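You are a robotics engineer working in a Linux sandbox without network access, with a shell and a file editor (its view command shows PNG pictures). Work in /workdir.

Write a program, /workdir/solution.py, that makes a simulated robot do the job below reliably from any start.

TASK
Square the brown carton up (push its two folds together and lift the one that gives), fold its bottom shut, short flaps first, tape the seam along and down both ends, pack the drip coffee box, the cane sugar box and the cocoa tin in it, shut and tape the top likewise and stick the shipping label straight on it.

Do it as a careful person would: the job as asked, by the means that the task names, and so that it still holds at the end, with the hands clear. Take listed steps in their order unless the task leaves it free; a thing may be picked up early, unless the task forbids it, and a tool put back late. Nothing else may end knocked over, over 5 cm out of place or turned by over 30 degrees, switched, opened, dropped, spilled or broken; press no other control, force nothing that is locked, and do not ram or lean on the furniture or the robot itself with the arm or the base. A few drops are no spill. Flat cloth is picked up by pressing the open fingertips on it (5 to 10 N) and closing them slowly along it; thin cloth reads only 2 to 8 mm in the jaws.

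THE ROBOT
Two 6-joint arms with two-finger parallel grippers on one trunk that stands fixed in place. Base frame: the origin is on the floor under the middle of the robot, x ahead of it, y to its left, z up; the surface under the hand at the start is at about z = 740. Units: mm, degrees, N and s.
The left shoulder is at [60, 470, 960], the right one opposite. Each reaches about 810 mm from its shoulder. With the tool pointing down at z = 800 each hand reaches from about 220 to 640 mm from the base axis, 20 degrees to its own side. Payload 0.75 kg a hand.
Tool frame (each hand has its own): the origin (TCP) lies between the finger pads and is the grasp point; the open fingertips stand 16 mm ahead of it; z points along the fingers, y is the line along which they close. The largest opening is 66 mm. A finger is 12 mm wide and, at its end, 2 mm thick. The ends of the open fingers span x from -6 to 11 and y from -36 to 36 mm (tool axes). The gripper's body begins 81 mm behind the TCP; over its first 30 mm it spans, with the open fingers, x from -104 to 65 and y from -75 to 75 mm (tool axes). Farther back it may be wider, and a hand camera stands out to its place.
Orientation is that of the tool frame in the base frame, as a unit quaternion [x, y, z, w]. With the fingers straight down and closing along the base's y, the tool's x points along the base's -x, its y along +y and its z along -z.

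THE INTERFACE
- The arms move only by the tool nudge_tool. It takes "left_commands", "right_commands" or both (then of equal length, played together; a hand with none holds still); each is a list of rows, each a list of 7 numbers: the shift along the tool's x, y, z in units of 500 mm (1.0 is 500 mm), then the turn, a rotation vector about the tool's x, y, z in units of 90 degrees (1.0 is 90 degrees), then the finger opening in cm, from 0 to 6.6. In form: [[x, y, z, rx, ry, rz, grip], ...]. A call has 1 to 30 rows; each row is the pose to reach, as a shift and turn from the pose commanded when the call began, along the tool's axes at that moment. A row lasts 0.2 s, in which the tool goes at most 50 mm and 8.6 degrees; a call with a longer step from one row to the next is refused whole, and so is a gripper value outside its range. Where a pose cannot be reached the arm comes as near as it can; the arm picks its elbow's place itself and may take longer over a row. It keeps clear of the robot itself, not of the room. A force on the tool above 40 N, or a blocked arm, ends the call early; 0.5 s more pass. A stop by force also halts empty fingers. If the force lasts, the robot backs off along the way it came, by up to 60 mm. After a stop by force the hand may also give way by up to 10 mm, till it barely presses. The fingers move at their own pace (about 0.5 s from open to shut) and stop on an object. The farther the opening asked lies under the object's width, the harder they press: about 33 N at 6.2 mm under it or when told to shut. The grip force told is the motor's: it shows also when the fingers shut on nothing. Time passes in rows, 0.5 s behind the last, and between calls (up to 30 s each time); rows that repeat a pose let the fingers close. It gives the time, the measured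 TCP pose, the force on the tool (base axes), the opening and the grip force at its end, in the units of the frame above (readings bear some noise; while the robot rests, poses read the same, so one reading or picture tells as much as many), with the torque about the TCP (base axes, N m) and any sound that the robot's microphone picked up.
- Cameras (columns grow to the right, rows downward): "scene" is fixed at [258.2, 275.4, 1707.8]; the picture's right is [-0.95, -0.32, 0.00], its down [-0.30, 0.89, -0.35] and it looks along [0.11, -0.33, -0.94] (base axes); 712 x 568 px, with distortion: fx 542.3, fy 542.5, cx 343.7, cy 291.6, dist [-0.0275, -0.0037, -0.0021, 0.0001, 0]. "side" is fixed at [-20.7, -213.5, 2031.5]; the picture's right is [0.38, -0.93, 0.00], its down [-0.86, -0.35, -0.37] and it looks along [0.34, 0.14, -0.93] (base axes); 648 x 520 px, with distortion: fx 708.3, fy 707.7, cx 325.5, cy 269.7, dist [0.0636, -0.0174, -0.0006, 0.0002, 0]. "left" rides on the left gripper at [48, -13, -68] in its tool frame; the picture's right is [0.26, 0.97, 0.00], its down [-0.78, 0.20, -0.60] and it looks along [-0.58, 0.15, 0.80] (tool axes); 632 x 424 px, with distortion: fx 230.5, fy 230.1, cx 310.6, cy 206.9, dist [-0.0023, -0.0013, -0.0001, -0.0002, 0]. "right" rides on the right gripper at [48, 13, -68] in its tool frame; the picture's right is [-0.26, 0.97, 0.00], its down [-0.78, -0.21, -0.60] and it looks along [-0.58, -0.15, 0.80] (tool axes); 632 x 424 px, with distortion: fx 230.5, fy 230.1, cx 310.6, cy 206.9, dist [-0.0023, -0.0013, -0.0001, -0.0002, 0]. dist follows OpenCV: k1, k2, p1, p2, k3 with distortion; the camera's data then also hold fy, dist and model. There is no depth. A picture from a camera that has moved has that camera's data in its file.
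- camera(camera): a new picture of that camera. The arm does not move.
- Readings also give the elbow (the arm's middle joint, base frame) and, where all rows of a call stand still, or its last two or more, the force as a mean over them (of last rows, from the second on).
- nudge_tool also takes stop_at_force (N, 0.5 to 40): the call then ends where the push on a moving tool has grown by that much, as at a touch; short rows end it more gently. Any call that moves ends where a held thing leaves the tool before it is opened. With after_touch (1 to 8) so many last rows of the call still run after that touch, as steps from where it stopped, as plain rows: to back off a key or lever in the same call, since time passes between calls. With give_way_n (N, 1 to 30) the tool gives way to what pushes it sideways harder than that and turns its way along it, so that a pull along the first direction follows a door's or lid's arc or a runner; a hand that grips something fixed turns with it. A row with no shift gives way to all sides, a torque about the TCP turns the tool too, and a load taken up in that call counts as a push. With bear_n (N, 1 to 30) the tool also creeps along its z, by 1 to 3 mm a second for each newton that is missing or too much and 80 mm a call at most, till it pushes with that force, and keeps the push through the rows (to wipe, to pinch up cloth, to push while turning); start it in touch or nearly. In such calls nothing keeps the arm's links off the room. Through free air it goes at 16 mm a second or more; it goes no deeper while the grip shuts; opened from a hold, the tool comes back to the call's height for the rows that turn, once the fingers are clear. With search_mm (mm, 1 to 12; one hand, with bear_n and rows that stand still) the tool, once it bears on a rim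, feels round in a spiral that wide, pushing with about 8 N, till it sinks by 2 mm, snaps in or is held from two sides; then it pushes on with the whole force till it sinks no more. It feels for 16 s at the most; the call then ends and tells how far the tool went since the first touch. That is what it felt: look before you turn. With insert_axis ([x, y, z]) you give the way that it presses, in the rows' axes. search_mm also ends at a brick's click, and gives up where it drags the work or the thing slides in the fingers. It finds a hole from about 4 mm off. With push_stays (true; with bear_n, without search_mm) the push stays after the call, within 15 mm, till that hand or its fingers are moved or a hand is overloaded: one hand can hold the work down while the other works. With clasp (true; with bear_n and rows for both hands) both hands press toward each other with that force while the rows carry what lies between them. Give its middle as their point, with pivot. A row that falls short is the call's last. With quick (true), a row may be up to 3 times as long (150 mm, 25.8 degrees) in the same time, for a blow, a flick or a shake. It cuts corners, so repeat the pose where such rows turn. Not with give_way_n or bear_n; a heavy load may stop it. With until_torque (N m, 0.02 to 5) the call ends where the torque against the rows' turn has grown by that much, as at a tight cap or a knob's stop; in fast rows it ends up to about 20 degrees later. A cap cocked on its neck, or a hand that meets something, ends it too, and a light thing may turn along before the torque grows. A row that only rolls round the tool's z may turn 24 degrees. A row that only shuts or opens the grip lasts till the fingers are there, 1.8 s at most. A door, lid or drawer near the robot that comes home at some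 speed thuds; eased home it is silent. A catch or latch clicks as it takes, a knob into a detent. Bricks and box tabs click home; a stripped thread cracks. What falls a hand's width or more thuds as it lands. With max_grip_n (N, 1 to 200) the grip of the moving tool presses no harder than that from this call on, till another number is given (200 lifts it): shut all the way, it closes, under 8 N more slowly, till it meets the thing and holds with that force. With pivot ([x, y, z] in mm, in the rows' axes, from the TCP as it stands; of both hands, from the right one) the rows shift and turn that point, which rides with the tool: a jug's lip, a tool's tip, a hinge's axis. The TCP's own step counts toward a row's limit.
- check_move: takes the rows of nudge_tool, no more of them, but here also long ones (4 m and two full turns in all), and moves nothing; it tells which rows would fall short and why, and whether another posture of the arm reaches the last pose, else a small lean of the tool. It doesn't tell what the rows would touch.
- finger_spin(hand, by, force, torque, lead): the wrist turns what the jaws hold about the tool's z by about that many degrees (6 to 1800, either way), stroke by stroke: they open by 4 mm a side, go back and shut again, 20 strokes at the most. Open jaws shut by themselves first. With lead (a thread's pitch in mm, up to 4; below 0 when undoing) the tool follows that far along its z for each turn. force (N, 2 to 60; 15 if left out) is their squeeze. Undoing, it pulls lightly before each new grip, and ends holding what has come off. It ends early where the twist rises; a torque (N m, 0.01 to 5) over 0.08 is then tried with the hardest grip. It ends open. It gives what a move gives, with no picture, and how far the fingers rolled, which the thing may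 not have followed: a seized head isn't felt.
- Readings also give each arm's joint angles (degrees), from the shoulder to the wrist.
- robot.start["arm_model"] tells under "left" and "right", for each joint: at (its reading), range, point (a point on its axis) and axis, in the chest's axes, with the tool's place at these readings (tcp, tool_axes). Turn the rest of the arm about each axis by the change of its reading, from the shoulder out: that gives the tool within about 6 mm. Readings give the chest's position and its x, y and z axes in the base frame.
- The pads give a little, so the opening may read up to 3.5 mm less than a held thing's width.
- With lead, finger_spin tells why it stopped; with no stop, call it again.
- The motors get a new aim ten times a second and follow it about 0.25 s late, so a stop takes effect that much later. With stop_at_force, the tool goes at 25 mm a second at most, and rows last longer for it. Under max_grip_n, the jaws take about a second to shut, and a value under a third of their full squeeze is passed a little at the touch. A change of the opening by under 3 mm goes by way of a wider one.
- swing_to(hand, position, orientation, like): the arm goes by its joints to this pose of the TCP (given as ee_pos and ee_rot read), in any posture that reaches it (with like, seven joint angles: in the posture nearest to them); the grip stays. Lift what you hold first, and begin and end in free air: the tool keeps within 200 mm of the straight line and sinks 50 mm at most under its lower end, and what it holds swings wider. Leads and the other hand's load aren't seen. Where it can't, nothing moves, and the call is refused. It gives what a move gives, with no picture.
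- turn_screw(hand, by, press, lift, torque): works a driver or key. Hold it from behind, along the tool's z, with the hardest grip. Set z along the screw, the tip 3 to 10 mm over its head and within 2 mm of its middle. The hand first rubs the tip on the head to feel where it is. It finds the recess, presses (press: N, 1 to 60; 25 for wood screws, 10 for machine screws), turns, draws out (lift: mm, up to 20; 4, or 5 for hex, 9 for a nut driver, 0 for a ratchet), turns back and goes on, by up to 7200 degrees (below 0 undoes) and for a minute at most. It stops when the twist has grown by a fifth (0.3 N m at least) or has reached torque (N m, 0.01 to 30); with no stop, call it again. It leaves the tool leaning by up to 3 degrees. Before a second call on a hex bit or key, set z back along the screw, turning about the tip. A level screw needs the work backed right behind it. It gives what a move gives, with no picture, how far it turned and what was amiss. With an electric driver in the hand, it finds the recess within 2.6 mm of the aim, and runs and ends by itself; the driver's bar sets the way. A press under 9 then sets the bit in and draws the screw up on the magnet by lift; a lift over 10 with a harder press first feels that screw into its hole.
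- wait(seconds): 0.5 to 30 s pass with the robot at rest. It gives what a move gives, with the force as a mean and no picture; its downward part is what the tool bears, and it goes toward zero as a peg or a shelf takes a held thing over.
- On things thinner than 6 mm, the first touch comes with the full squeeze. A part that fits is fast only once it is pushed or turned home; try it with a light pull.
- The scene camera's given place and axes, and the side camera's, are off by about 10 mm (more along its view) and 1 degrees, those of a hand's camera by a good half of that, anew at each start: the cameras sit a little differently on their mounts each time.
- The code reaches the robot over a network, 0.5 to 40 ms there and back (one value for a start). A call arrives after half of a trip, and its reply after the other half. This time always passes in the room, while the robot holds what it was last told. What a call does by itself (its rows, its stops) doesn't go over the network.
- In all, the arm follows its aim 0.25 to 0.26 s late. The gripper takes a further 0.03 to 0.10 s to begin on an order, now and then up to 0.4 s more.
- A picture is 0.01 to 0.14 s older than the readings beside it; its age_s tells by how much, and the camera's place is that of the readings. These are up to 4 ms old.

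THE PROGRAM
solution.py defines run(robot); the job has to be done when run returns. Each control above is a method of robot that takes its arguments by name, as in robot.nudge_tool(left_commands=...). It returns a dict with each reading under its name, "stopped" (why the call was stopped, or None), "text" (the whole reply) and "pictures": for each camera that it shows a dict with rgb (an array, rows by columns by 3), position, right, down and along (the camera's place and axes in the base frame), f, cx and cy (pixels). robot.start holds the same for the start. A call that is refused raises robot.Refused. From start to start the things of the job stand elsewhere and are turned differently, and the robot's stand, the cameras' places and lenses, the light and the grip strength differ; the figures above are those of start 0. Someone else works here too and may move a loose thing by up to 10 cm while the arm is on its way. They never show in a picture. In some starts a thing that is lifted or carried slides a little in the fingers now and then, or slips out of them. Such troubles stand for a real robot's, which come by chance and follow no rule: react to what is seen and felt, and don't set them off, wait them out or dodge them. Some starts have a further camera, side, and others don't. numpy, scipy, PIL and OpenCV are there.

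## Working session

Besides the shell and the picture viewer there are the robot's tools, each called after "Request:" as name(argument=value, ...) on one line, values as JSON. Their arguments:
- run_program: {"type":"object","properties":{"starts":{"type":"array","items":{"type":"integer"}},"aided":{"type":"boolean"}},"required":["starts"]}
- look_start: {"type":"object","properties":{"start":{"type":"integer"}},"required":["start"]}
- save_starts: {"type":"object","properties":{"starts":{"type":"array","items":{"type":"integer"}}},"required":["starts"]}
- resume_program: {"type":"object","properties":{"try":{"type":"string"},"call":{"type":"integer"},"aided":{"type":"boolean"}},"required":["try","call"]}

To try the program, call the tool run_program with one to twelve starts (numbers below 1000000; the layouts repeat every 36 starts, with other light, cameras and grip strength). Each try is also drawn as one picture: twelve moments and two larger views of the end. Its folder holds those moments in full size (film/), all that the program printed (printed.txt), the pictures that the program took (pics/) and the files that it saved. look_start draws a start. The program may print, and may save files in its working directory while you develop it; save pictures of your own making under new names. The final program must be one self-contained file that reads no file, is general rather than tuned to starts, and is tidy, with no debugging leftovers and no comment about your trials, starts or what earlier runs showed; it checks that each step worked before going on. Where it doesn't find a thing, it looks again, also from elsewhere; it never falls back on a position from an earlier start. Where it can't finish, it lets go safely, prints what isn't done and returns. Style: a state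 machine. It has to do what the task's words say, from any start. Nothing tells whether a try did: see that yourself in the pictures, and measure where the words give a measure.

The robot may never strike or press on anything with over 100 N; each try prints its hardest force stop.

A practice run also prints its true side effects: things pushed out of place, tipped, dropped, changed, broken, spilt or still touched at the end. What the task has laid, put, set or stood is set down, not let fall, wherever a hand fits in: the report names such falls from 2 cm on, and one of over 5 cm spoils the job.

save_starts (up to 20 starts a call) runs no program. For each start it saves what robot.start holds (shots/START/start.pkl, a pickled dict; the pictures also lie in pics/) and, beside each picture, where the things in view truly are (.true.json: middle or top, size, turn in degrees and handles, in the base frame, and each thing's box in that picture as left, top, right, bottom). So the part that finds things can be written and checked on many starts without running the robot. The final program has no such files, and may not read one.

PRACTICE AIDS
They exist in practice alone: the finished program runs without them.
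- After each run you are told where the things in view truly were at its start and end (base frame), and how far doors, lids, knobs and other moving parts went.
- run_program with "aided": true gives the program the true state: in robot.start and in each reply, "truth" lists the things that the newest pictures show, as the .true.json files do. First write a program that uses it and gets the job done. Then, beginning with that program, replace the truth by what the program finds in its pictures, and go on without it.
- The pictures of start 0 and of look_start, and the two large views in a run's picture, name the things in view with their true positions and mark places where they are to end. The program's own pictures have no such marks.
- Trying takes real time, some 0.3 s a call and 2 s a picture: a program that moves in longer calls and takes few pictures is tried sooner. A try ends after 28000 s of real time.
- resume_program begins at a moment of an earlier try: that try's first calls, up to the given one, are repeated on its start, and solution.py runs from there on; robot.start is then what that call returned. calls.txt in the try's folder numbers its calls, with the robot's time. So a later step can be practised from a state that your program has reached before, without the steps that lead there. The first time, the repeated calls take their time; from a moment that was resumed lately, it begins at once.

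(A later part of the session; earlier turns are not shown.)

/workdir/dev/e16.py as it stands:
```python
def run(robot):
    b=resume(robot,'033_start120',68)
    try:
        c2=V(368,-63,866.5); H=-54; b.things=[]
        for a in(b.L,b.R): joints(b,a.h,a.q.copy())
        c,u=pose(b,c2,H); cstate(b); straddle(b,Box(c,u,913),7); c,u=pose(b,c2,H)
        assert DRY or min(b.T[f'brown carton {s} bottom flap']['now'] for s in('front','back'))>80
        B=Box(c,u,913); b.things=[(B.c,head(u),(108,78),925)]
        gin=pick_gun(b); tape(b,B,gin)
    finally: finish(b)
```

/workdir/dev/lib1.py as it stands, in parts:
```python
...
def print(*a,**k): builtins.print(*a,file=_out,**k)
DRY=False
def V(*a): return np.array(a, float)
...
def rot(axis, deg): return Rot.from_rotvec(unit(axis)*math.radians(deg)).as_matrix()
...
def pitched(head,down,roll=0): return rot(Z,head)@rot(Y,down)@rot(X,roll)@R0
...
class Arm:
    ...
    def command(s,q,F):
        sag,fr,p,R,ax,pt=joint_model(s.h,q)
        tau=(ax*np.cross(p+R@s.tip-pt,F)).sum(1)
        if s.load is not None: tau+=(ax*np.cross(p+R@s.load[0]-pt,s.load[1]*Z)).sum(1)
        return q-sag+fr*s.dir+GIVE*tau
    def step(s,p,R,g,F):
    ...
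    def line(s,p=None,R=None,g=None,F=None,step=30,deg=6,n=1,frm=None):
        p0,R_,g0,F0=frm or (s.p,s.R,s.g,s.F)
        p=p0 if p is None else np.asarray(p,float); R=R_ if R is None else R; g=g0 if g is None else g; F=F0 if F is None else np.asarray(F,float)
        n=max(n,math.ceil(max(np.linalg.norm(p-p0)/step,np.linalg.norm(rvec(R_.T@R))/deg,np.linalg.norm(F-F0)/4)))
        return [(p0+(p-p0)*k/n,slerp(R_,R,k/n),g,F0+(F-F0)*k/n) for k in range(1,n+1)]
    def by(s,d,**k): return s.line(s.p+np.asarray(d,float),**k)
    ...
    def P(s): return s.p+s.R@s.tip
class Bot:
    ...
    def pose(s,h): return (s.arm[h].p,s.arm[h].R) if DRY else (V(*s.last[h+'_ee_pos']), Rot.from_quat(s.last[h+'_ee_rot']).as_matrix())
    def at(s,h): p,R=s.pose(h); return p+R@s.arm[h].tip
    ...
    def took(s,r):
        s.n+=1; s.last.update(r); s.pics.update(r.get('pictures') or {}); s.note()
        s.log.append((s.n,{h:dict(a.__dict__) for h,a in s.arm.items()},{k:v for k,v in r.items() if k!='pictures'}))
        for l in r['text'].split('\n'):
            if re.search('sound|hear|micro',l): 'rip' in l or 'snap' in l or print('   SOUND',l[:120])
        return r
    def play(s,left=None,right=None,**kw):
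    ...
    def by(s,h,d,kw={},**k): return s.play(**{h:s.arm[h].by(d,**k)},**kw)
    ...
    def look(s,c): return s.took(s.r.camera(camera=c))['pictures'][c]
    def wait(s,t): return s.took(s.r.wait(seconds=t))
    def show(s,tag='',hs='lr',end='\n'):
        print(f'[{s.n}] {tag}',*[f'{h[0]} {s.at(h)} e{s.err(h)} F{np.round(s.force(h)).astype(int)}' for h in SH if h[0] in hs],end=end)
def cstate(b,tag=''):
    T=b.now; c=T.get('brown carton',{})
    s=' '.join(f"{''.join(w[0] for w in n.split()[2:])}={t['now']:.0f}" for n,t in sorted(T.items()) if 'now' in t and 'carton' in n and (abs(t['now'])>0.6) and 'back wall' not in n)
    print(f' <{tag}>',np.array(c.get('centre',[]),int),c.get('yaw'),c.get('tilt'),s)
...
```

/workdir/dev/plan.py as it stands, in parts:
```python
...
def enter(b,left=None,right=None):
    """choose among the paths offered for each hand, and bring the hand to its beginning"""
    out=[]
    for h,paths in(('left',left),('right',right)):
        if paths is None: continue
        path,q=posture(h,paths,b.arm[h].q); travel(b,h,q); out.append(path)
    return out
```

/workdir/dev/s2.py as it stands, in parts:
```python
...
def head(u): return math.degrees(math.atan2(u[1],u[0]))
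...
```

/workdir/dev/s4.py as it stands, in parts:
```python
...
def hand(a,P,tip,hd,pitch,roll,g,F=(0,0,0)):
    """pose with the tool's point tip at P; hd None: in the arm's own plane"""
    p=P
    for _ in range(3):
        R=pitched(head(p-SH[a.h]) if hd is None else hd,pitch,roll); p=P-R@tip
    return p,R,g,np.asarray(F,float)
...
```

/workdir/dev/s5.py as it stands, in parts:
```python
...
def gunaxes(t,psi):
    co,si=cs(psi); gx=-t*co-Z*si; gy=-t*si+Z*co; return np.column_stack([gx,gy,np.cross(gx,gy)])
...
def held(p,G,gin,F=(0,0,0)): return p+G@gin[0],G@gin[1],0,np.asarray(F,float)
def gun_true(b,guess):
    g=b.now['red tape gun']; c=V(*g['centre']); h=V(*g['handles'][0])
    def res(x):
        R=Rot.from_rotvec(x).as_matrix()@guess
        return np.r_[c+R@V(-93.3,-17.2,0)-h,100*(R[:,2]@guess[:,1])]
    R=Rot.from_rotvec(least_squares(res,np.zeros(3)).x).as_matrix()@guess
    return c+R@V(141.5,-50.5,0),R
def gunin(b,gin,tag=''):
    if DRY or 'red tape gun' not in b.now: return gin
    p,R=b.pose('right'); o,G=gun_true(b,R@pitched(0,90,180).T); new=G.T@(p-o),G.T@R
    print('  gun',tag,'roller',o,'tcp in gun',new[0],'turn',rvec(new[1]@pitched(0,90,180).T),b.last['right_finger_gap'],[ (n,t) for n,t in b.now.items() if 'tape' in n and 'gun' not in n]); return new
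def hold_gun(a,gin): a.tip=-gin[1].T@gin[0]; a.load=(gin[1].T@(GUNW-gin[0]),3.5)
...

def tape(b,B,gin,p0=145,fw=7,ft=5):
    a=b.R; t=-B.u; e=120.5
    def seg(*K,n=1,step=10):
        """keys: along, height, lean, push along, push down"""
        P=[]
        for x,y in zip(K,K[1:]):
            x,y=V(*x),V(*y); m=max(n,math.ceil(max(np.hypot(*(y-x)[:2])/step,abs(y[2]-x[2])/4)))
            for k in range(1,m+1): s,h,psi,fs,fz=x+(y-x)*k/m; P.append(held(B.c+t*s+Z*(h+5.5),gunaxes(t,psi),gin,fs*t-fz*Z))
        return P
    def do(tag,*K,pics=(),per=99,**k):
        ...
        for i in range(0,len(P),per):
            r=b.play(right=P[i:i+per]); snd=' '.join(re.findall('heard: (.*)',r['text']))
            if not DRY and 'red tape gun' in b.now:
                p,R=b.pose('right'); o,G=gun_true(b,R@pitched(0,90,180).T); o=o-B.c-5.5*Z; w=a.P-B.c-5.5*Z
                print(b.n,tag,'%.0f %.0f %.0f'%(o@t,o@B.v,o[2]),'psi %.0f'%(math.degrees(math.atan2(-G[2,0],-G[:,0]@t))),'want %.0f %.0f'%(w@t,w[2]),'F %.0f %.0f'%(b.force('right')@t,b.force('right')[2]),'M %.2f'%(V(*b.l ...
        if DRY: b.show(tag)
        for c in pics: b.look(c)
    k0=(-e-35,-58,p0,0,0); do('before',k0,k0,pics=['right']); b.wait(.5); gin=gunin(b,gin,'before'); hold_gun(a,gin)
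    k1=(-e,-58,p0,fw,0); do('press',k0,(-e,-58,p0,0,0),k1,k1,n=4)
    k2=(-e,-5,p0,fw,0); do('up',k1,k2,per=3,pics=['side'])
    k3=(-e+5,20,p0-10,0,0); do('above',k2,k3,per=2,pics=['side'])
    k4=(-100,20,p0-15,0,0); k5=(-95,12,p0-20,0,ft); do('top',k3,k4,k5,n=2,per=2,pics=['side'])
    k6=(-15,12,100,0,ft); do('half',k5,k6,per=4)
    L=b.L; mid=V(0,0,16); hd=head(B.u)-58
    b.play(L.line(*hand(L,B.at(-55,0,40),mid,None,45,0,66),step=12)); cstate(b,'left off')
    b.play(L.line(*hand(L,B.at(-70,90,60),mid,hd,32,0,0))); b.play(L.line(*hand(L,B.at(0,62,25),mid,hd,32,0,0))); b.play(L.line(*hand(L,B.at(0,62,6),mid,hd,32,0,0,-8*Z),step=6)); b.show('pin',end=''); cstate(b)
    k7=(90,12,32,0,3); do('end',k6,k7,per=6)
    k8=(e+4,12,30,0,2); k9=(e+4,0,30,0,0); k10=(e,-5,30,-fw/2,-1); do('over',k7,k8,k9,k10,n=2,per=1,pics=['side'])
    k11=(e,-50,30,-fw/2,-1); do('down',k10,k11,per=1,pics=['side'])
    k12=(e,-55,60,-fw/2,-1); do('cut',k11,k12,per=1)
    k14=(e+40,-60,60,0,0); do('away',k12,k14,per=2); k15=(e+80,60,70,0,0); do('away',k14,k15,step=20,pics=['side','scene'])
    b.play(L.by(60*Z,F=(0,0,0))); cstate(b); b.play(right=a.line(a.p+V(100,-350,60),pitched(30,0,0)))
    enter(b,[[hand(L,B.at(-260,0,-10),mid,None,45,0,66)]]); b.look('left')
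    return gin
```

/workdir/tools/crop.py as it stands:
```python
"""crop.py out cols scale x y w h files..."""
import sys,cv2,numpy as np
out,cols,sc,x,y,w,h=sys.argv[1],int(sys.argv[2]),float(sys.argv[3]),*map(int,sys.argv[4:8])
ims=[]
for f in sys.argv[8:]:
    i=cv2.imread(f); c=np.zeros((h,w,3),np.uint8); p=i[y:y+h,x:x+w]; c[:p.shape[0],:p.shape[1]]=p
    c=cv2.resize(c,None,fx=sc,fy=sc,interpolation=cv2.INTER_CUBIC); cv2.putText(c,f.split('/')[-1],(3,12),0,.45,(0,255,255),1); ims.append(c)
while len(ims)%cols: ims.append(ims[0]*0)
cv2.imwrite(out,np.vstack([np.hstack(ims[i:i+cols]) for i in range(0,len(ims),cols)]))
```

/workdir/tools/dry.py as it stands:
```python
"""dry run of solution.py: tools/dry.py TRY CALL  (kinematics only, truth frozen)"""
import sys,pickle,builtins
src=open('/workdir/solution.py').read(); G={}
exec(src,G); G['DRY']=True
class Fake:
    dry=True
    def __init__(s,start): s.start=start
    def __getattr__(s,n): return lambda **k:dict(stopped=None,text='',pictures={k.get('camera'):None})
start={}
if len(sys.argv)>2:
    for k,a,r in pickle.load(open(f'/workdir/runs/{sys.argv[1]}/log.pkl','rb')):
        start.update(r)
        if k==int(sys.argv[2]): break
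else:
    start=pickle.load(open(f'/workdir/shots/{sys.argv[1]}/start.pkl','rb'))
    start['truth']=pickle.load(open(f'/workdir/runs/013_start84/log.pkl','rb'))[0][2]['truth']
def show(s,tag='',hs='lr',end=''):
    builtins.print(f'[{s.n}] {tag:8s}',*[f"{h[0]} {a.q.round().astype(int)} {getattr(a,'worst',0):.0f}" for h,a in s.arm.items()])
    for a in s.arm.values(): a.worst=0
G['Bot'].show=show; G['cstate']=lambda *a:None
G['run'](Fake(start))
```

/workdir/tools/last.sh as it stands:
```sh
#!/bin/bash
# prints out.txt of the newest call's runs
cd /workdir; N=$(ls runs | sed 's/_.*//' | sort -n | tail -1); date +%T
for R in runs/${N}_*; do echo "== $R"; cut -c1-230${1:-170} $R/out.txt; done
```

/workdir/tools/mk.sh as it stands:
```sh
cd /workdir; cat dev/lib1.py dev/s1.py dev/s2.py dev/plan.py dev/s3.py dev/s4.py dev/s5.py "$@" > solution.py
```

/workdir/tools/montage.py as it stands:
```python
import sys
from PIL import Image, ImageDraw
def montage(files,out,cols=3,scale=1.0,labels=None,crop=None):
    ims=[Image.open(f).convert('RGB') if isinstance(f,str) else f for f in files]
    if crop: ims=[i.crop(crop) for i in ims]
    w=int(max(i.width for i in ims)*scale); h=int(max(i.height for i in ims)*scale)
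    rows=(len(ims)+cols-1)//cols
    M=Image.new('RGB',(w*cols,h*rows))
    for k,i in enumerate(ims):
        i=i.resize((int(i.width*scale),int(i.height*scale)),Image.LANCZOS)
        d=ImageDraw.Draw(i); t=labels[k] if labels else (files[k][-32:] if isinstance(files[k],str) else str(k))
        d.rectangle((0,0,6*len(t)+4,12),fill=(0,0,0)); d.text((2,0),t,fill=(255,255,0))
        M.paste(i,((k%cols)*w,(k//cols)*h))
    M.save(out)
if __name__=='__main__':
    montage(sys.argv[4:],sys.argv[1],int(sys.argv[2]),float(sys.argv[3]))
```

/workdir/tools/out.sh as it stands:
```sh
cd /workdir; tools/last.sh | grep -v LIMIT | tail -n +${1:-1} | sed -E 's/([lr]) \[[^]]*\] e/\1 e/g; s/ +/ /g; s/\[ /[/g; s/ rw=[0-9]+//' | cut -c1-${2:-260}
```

View /workdir/view/a.png

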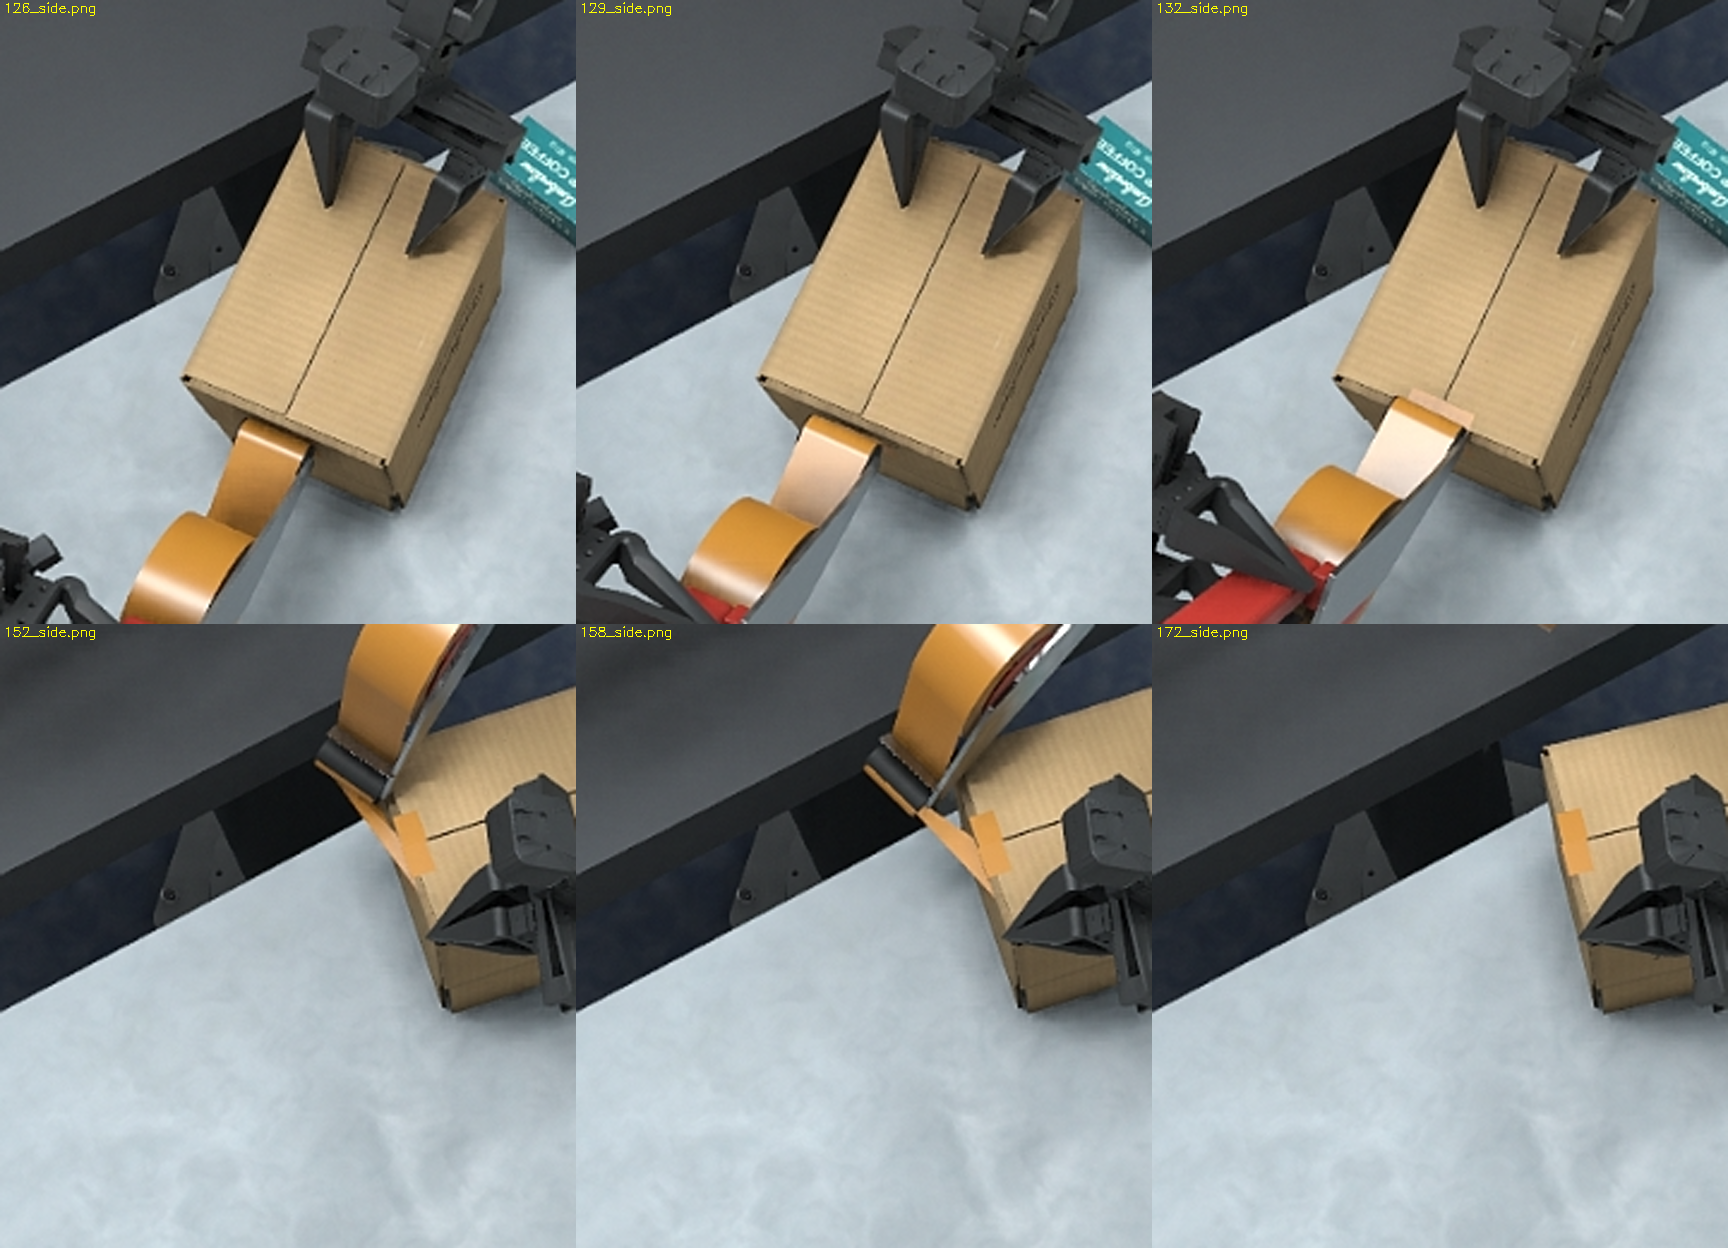

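```bash
cd /workdir; python3 - <<'E'
s=open('dev/lib1.py').read()
s=s.replace("return q-sag+fr*s.dir+GIVE*tau","return q-sag+fr*s.dir+(GIVE+(V(0,0,0,0,0,.004) if s.load is not None else 0))*tau")
open('dev/lib1.py','w').write(s)
s=open('dev/s5.py').read()
a=s.index("    k1=(-e,-58"); e=s.index("    b.play(L.by(60*Z,F=(0,0,0))); cstate(b); b.play(right")
s=s[:a]+'''    k1=(-e,-55,p0,fw,0); do('press',k0,(-e,-55,p0,0,0),k1,k1,n=4)
    k2=(-e,-5,p0,fw,-1.5); do('up',k1,(-e,-50,p0,fw,-1.5),k2,per=3)
    k3=(-e,30,p0-15,0,-1.5); do('above',k2,(-e,5,p0,3,-1.5),k3,per=2)
    k4=(-100,28,105,0,0); k5=(-100,12,100,0,ft); do('top',k3,k4,(-100,14,100,0,0),k5,n=2,per=4,pics=['side'])
    k6=(-15,12,95,1,ft); do('half',k5,k6,per=5)
    L=b.L; mid=V(0,0,16); hd=head(B.u)-58
    b.play(L.line(*hand(L,B.at(-55,0,40),mid,None,45,0,66),step=12)); cstate(b,'left off')
    b.play(L.line(*hand(L,B.at(-70,90,60),mid,hd,32,0,0))); b.play(L.line(*hand(L,B.at(0,62,25),mid,hd,32,0,0))); b.play(L.line(*hand(L,B.at(0,62,6),mid,hd,32,0,0,-10*Z),step=6)); b.show('pin',end=''); cstate(b)
    k7=(112,12,75,1,ft); do('end',k6,k7,per=5,pics=['side'])
    k8=(e+8,12,70,0,0); k9=(e+12,8,30,0,0); k10=(e+6,-10,28,0,0); do('over',k7,k8,k9,k10,n=2,per=4,pics=['side'])
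    k11=(e,-10,28,-fw,0); do('wall',k10,(e,-10,28,0,0),k11,n=2,per=2)
    k12=(e,-52,28,-fw,1); do('down',k11,k12,per=2,pics=['side'])
    k13=(e,-52,62,-4,1); do('cut',k12,k13,per=1)
    k14=(e+40,-55,60,0,0); do('away',k13,k14,per=2); k15=(e+60,60,70,0,0); do('away',k14,k15,step=20,pics=['side'])
'''+s[e:]
s=s.replace("enter(b,[[hand(L,B.at(-260,0,-10),mid,None,45,0,66)]]); b.look('left')","enter(b,[[hand(L,B.at(-200,0,60),mid,None,80,0,66)]]); b.look('left'); b.look('scene')")
open('dev/s5.py','w').write(s)
E
tools/mk.sh dev/e16.py; python3 tools/dry.py 033_start120 68 | tail -4
```

```text
[118] down     l [ 37  45  64  62  67 -99] 0 r [  91   45   72   72  -60 -119] 525
[128] cut      l [ 37  45  64  62  67 -99] 0 r [ 84  26  93  66 -54 -81] 516
[131] away     l [ 37  45  64  62  67 -99] 0 r [ 88  33  83  71 -56 -89] 491
[132] away     l [ 37  45  64  62  67 -99] 0 r [  87   23   74   84  -51 -101] 518
```

Request:
resume_program(try="033_start120", call=68, aided=true)

```text
start 120: the program ran to its end; ended at 219 s after 81 calls; force stops 0; side effects: mo gun is still touched; picture: runs/037_start120/film.png
truly, at the start (base frame, mm): brown carton middle [433.0, -47.0, 742.0], turned -90.0 degrees; drip coffee box middle [317.0, 152.0, 761.0], turned -160.0 degrees; brown carton inside top [388.0, -47.0, 818.0], turned -90.0 degrees; cane sugar box middle [403.0, 263.0, 755.0], turned -139.0 degrees; cocoa tin middle [599.0, 94.0, 760.0], turned 92.0 degrees; shipping label middle [531.0, 258.0, 815.0], turned -90.0 degrees; brown carton front bottom flap middle [344.0, -47.0, 742.0], turned to 0.0 degrees (shut 90.0, open 0.0); brown carton left bottom flap middle [348.0, -17.0, 748.0], turned to 0.0 degrees (shut 90.0, open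 0.0); brown carton back bottom flap middle [344.0, -197.0, 751.0], turned to 0.0 degrees (shut 90.0, open 0.0); brown carton left wall middle [433.0, -17.0, 748.0], turned to 2.0 degrees (shut 90.0, open 0.0); brown carton back wall middle [433.0, -197.0, 751.0], turned to 178.0 degrees (shut 90.0, open 0.0); brown carton left top flap middle [518.0, -17.0, 748.0], turned to 0.0 degrees (shut 90.0, open 0.0); brown carton front top flap middle [522.0, -47.0, 742.0], turned to 0.0 degrees (shut 90.0, open 0.0); brown carton back top flap middle [522.0, -197.0, 751.0], turned to 0.0 degrees (shut 90.0, open 0.0); label feeder middle [564.0, 258.0, 777.0], turned -90.0 degrees
truly, at the end (base frame, mm): brown carton middle [302.0, -104.0, 866.0], turned -55.0 degrees; drip coffee box middle [317.0, 152.0, 761.0], turned -160.0 degrees; brown carton inside top [365.0, -60.0, 911.0], turned -55.0 degrees; cane sugar box middle [403.0, 263.0, 755.0], turned -139.0 degrees; cocoa tin middle [599.0, 94.0, 760.0], turned 92.0 degrees; shipping label middle [531.0, 258.0, 815.0], turned -90.0 degrees; red tape gun middle [353.0, -239.0, 1154.0], turned 62.0 degrees; brown carton left bottom flap middle [326.0, -5.0, 913.0], turned to 90.0 degrees (shut 90.0, open 0.0); brown carton left wall middle [304.0, 26.0, 866.0], turned to 89.1 degrees (shut 90.0, open 0.0); brown carton front bottom flap middle [334.0, -82.0, 917.0], turned to 90.1 degrees (shut 90.0, open 0.0); brown carton back bottom flap middle [398.0, -39.0, 917.0], turned to 90.3 degrees (shut 90.0, open 0.0); brown carton left top flap middle [304.0, 26.0, 782.0], turned to -0.0 degrees (shut 90.0, open 0.0); brown carton back wall middle [429.0, -17.0, 866.0], turned to 90.9 degrees (shut 90.0, open 0.0);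 brown carton right bottom flap middle [406.0, -117.0, 913.0], turned to 90.0 degrees (shut 90.0, open 0.0); brown carton back top flap middle [429.0, -18.0, 778.0], turned to 0.5 degrees (shut 90.0, open 0.0); brown carton front top flap middle [303.0, -104.0, 778.0], turned to 1.3 degrees (shut 90.0, open 0.0)
truly, parts that move: brown carton front bottom flap turns from 90 (shut) to 0 (open) degrees: 0 at the start, 0 to 90.3 on the way, 90.1 at the end; brown carton left bottom flap turns from 90 (shut) to 0 (open) degrees: 0 at the start, 0 to 90 on the way, 90 at the end; brown carton back bottom flap turns from 90 (shut) to 0 (open) degrees: 0 at the start, 0 to 90.3 on the way, 90.3 at the end; brown carton left wall turns from 90 (shut) to 0 (open) degrees: 2 at the start, 2 to 89.4 on the way, 89.1 at the end; brown carton back wall turns from 90 (shut) to 0 (open) degrees: 178 at the start, 90.6 to 178 on the way, 90.9 at the end; brown carton left top flap turns from 90 (shut) to 0 (open) degrees: 0 at the start, 0 to 0 on the way, -0 at the end; brown carton front top flap turns from 90 (shut) to 0 (open) degrees: 0 at the start, 0 to 1.7 on the way, 1.3 at the end; brown carton back top flap turns from 90 (shut) to 0 (open) degrees: 0 at the start, -0.7 to 0.7 on the way, 0.5 at the end
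```

```bash
cd /workdir; tools/out.sh 14 150; d=$(ls -d runs/* | tail -1); python3 tools/crop.py view/b.png 5 1.6 130 90 240 260 $(ls $d/pics/*side.png | tail -5); python3 tools/montage.py view/c.png 2 1 $(ls $d/pics/*left.png | tail -1) $(ls $d/pics/*scene.png | tail -1); python3 tools/montage.py view/a.png 1 1 view/b.png view/c.png
```

```text
 gun roller [529.5 -430.7 859.1] tcp in gun [-202.8 23.9 -3.4] turn [0.1 -3.4 4.5] 21.3 []
96 before -167 5 -52 psi 145 want -155 -58 F 3 -2 M -0.25 21.3 
 gun before roller [467.3 -193.3 867.4] tcp in gun [-187.7 23.2 -5.6] turn [0.2 -5.5 3.9] 21.3 []
99 press -122 -2 -58 psi 145 want -120 -55 F -9 -7 M -0.85 22.4 
100 up -121 -1 -40 psi 142 want -120 -32 F -6 -9 M -0.90 23.3 rip
101 up -122 0 -18 psi 141 want -120 -5 F -6 -10 M -0.91 23.4 rip
102 above -122 -2 -4 psi 136 want -120 11 F -0 -8 M -0.10 23.4 
103 above -129 -3 9 psi 128 want -120 24 F -0 -8 M -0.03 23.4 
104 above -135 1 12 psi 123 want -120 30 F -1 -6 M -0.03 23.4 
105 top -113 13 15 psi 113 want -109 29 F -1 -4 M -0.04 22.7 
106 top -96 18 14 psi 104 want -100 21 F -1 0 M 0.20 22.0 
107 top -89 19 13 psi 104 want -100 12 F -2 8 M 0.68 22.2 
109 half -31 14 12 psi 104 want -53 12 F -2 4 M 0.70 22.5 
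110 half 10 10 11 psi 102 want -15 12 F -3 4 M 0.54 22.5 snap
 <left off> [302 -104 866] -55.0 90 bbf=90 fbf=90 ftf=1 lbf=90 lw=89 rbf=90
[114] pin l e[-1.4 -3.7 10.5] F[-1 1 19] r e[1.8 6.2 8.1] F[1 -2 2] <> [302 -104 866] -55.0 90 bbf=90 fbf=90 lbf=90 lw=89 rbf=90
115 end 61 3 12 psi 95 want 34 12 F -3 6 M 0.42 22.6 rip
116 end 121 -1 -7 psi 87 want 83 12 F 1 -1 M 0.14 22.6 rip
117 end 141 7 -16 psi 82 want 112 12 F -5 -5 M 0.14 22.5 rip
119 over 145 11 -10 psi 68 want 129 11 F -5 -4 M 0.29 22.5 
120 over 138 16 -16 psi 51 want 131 10 F -5 -5 M 0.35 22.5 
121 over 131 19 -21 psi 35 want 132 8 F -7 -4 M 0.45 22.5 
122 over 125 16 -42 psi 34 want 126 -10 F 2 -2 M 0.33 22.5 
124 wall 123 16 -42 psi 34 want 120 -10 F 10 -5 M 0.54 22.5 
125 wall 122 15 -54 psi 38 want 120 -10 F 11 -6 M 1.15 24.6 
126 down 121 11 -71 psi 38 want 120 -27 F 5 -2 M 0.99 25.1 
127 down 121 12 -90 psi 39 want 120 -44 F 4 -2 M 0.95 25.1 
128 down 121 10 -98 psi 39 want 120 -52 F 7 -2 M 1.00 25.1 
130 cut 123 11 -97 psi 42 want 120 -52 F 10 -6 M 0.58 25.1 snap
131 cut 127 9 -93 psi 45 want 120 -52 F 11 -4 M 0.42 25.1 
132 cut 131 6 -89 psi 49 want 120 -52 F 11 -6 M 0.47 25.1 
133 cut 134 4 -86 psi 52 want 120 -52 F 12 -4 M 0.49 25.1 
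134 cut 142 3 -84 psi 57 want 120 -52 F 11 -3 M 0.53 25.1 
135 cut 147 1 -82 psi 61 want 120 -52 F 11 -2 M 0.56 25.1 
136 cut 151 0 -78 psi 65 want 120 -52 F 12 -2 M 0.58 25.1 
137 cut 156 -0 -74 psi 69 want 120 -52 F 11 -0 M 0.58 25.1 
138 cut 159 -2 -70 psi 73 want 120 -52 F 11 0 M 0.58 25.1 
139 away 165 5 -78 psi 72 want 136 -53 F -3 -2 M 0.28 25.1 
140 away 185 7 -84 psi 73 want 152 -54 F -5 -4 M 0.20 24.8 
141 away 198 8 -84 psi 73 want 160 -55 F -7 -4 M 0.27 24.8 
142 away 221 17 39 psi 82 want 180 60 F 1 -7 M 0.15 24.4 
 <> [302 -104 866] -55.0 90 bbf=90 fbf=90 lbf=90 lw=89 rbf=90
calls 149 t 218.8
```

View /workdir/view/a.png

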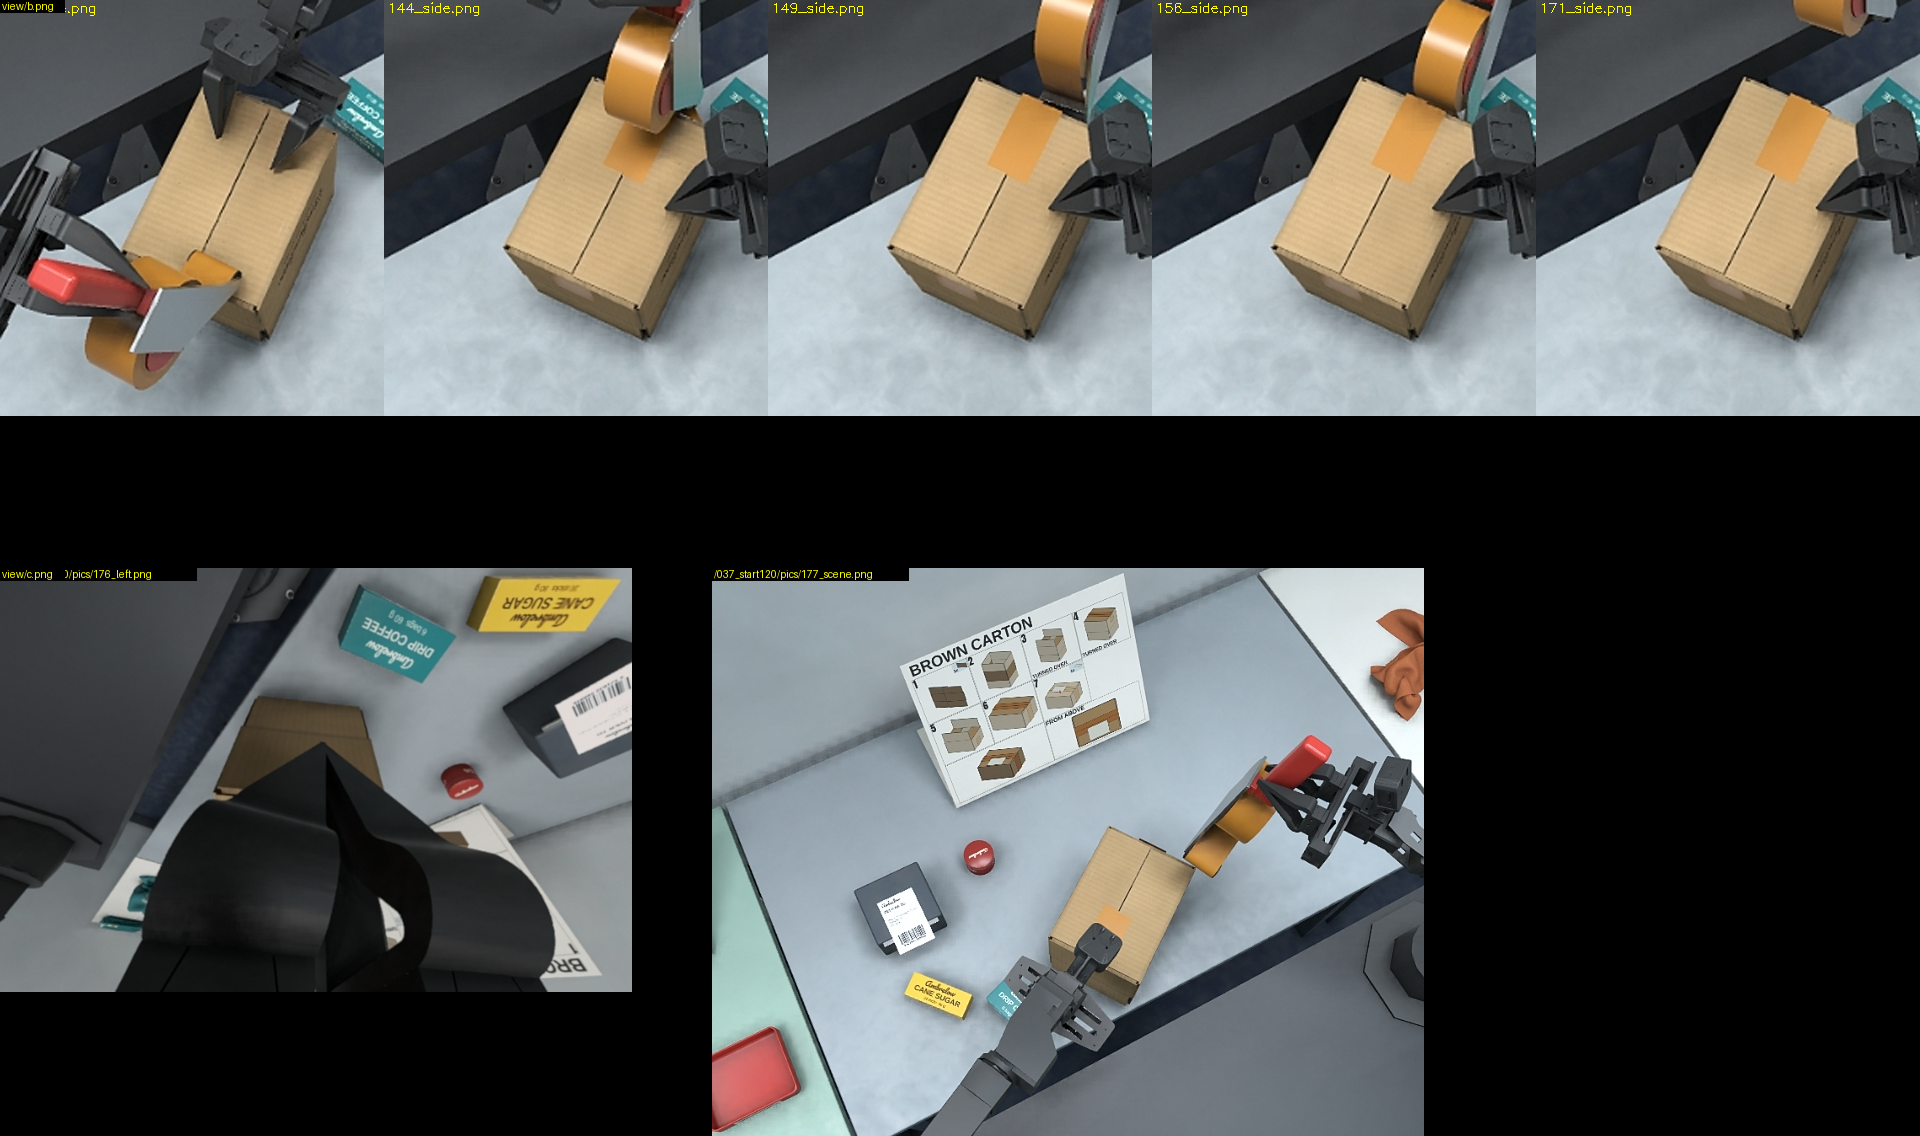

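```bash
cd /workdir
python3 - <<'E'
s=open('dev/lib1.py').read()
s=s.replace("(GIVE+(V(0,0,0,0,0,.004) if s.load is not None else 0))*tau","GIVE*tau")
s=s.replace("        for l in r['text'].split('\\n'):","        s.heard=getattr(s,'heard',[])+[w.strip() for l in re.findall('heard: (.*)',r['text']) for w in l.split(',')]\n        for l in r['text'].split('\\n'):")
open('dev/lib1.py','w').write(s)
s=open('dev/s5.py').read()
a=s.index("def tape(b")
s=s[:a]+'''class Roller:
    """the gun's roller in the seam's plane: along, height, lean, push along, push down"""
    def __init__(s,b,B,gin):
        s.b,s.B,s.gin0,s.t=b,B,gin,-B.u; s.top=B.c+5.5*Z; s.gap=b.last['right_finger_gap']; s.sign=0; s.off=np.zeros(3); s.key=None; s.gin=gin
    def update(s):
        r=s.b.last; m=V(*r['right_ft_torque'])@s.B.v
        if abs(m)>.45: s.sign=np.sign(m)
        s.pry=s.sign*math.degrees(max(0,r['right_finger_gap']-s.gap-.2)/22)
        s.gin=s.gin0[0],rot(Z,PRY*s.pry)@s.gin0[1]; hold_gun(s.b.R,s.gin)
    @property
    def at(s):
        d=s.b.at('right')+s.off-s.top
        return V(d@s.t,d[2])
    def go(s,tag,*K,n=1,step=10):
        b=s.b; a=b.R; P=[]; b.heard=[]
        for y in K:
            x=V(*(y if s.key is None else s.key)); y=V(*y); s.key=y; m=max(n,math.ceil(max(np.hypot(*(y-x)[:2])/step,abs(y[2]-x[2])/4)))
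            for k in range(1,m+1): al,h,psi,fs,fz=x+(y-x)*k/m; P.append(held(s.top-s.off+s.t*al+Z*h,gunaxes(s.t,psi),s.gin,fs*s.t-fz*Z))
        b.play(right=a.line(*P[0],step=25)+P[1:]); s.update()
        if DRY: b.show(tag)
        elif 'red tape gun' in b.now:
            p,R=b.pose('right'); o,G=gun_true(b,R@pitched(0,90,180).T); o=o-s.top
            print(b.n,tag,'true %.0f %.0f v %.0f psi %.0f'%(o@s.t,o[2],o@s.B.v,math.degrees(math.atan2(-G[2,0],-G[:,0]@s.t))),'est %.0f %.0f'%tuple(s.at),'want',*np.round(s.key).astype(int),'M %.2f'%(V(*b.last['right_ft_torque'])@s.B.v),'pry %.1f'%s.pry,*b.heard)
        return b.heard
    def fix(s,along=None,height=None):
        if along is not None: s.off=s.off+s.t*(along-s.at[0])
        if height is not None: s.off=s.off+Z*(height-s.at[1])
PRY=1
def tape(b,B,gin,p0=145,fw=5,ft=5):
    a=b.R; e=120.5; r=Roller(b,B,gin); r.go('before',(-e-35,-60,p0,0,0)); b.look('right'); b.wait(.5); gin=gunin(b,gin,'before'); r=Roller(b,B,gin); r.update(); r.key=(-e-35,-60,p0,0,0)
    r.go('touch',(-e,-60,p0,0,0),(-e,-60,p0,2,0),n=2); r.fix(along=-e); h=-60
    for f in(2,3,4,5,6,7):
        if 'rip' in r.go('try',(-e,h,p0,f,0),(-e,h+8,p0,f,-1),n=2): fw=f; break
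        r.go('back',(-e,h,p0,f,0))
    while r.at[0]<-e+10 and h<50 and not DRY: h+=12; r.go('up',(-e,h,p0,fw+.5,-1.5),n=2)
    r.go('on top',(-100,12,125,0,2),n=3); r.go('upright',(-100,12,92,0,3)); r.fix(height=12); r.go('press',(-100,12,92,0,ft)); b.look('left')
    s=-100
    while 'rip' not in r.go('run',(-45,12,92,1,ft)) and not DRY:
        s-=6
        if s<-125: return
        r.go('return',(s,12,92,0,ft))
        if r.at[1]<8: r.fix(along=-117); r.go('climb',(-117,20,92,0,0),(-102,20,92,0,0),(-102,12,92,0,ft),n=2)
    r.go('half',(-20,12,92,1,ft))
    L=b.L; mid=V(0,0,16); hd=head(B.u)-58
    b.play(L.line(*hand(L,B.at(-55,0,40),mid,None,45,0,66),step=12)); cstate(b,'left off')
    b.play(L.line(*hand(L,B.at(-70,90,60),mid,hd,32,0,0))); b.play(L.line(*hand(L,B.at(0,62,25),mid,hd,32,0,0))); b.play(L.line(*hand(L,B.at(0,62,6),mid,hd,32,0,0,-10*Z),step=6)); b.show('pin',end=''); cstate(b)
    r.go('run',(70,12,80,1,ft)); r.fix(height=12); s=70
    while r.at[1]>7 and s<150 and not DRY: s+=8; r.go('edge',(s,12,80,1,ft),n=2)
    r.fix(along=117); r.go('lift',(117,22,80,0,0),n=2); r.go('lean',(95,22,28,0,0)); r.go('touch',(95,12,28,0,2.5),n=3); r.fix(height=12)
    r.go('over',(95,18,28,0,0),(e+12,18,28,0,0),(e+10,-6,28,0,0)); r.go('wall',(e,-6,28,-2,0),n=3); r.fix(along=e); h=-6
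    while True:
        r.go('press',(e,h,28,-fw,0),n=2); r.go('press',(e,h,28,-fw,0),n=2)
        snd=r.go('down',(e,-30,28,-fw,1))+r.go('down',(e,-54,28,-fw,1))
        if 'rip' in snd or 'snap' in snd or h>10 or DRY: break
        h+=8
    b.look('side')
    for psi in range(34,65,6):
        if 'snap' in r.go('cut',(e,-54,psi,-fw,1)): break
    r.go('away',(e+40,-55,psi,0,0)); r.go('away',(e+60,60,70,0,0),step=20); b.look('side')
    b.play(L.by(60*Z,F=(0,0,0),g=66)); cstate(b); b.play(right=a.line(a.p+V(100,-350,60),pitched(30,0,0)))
    enter(b,[[hand(L,B.at(-150,0,40),mid,None,80,0,66)]]); b.look('left'); b.look('scene')
    return gin
'''
open('dev/s5.py','w').write(s)
E
tools/mk.sh dev/e16.py; python3 tools/dry.py 033_start120 68 | grep -E "LIMIT|NO|Err"; python3 - <<'E'
exec(open('/workdir/solution.py').read())
# sign check: in-hand turn that raises psi (moment +v) must be predicted by pry>0
t=V(-.59,.81,0); G=gunaxes(t,90); g0=pitched(0,90,180); R=G@g0
G2=R@(rot(Z,5)@g0).T; print('psi for pry +5:',math.degrees(math.atan2(-G2[2,0],-G2[:,0]@t)))
E
```

```text
psi for pry +5: 95.02089287868435
```

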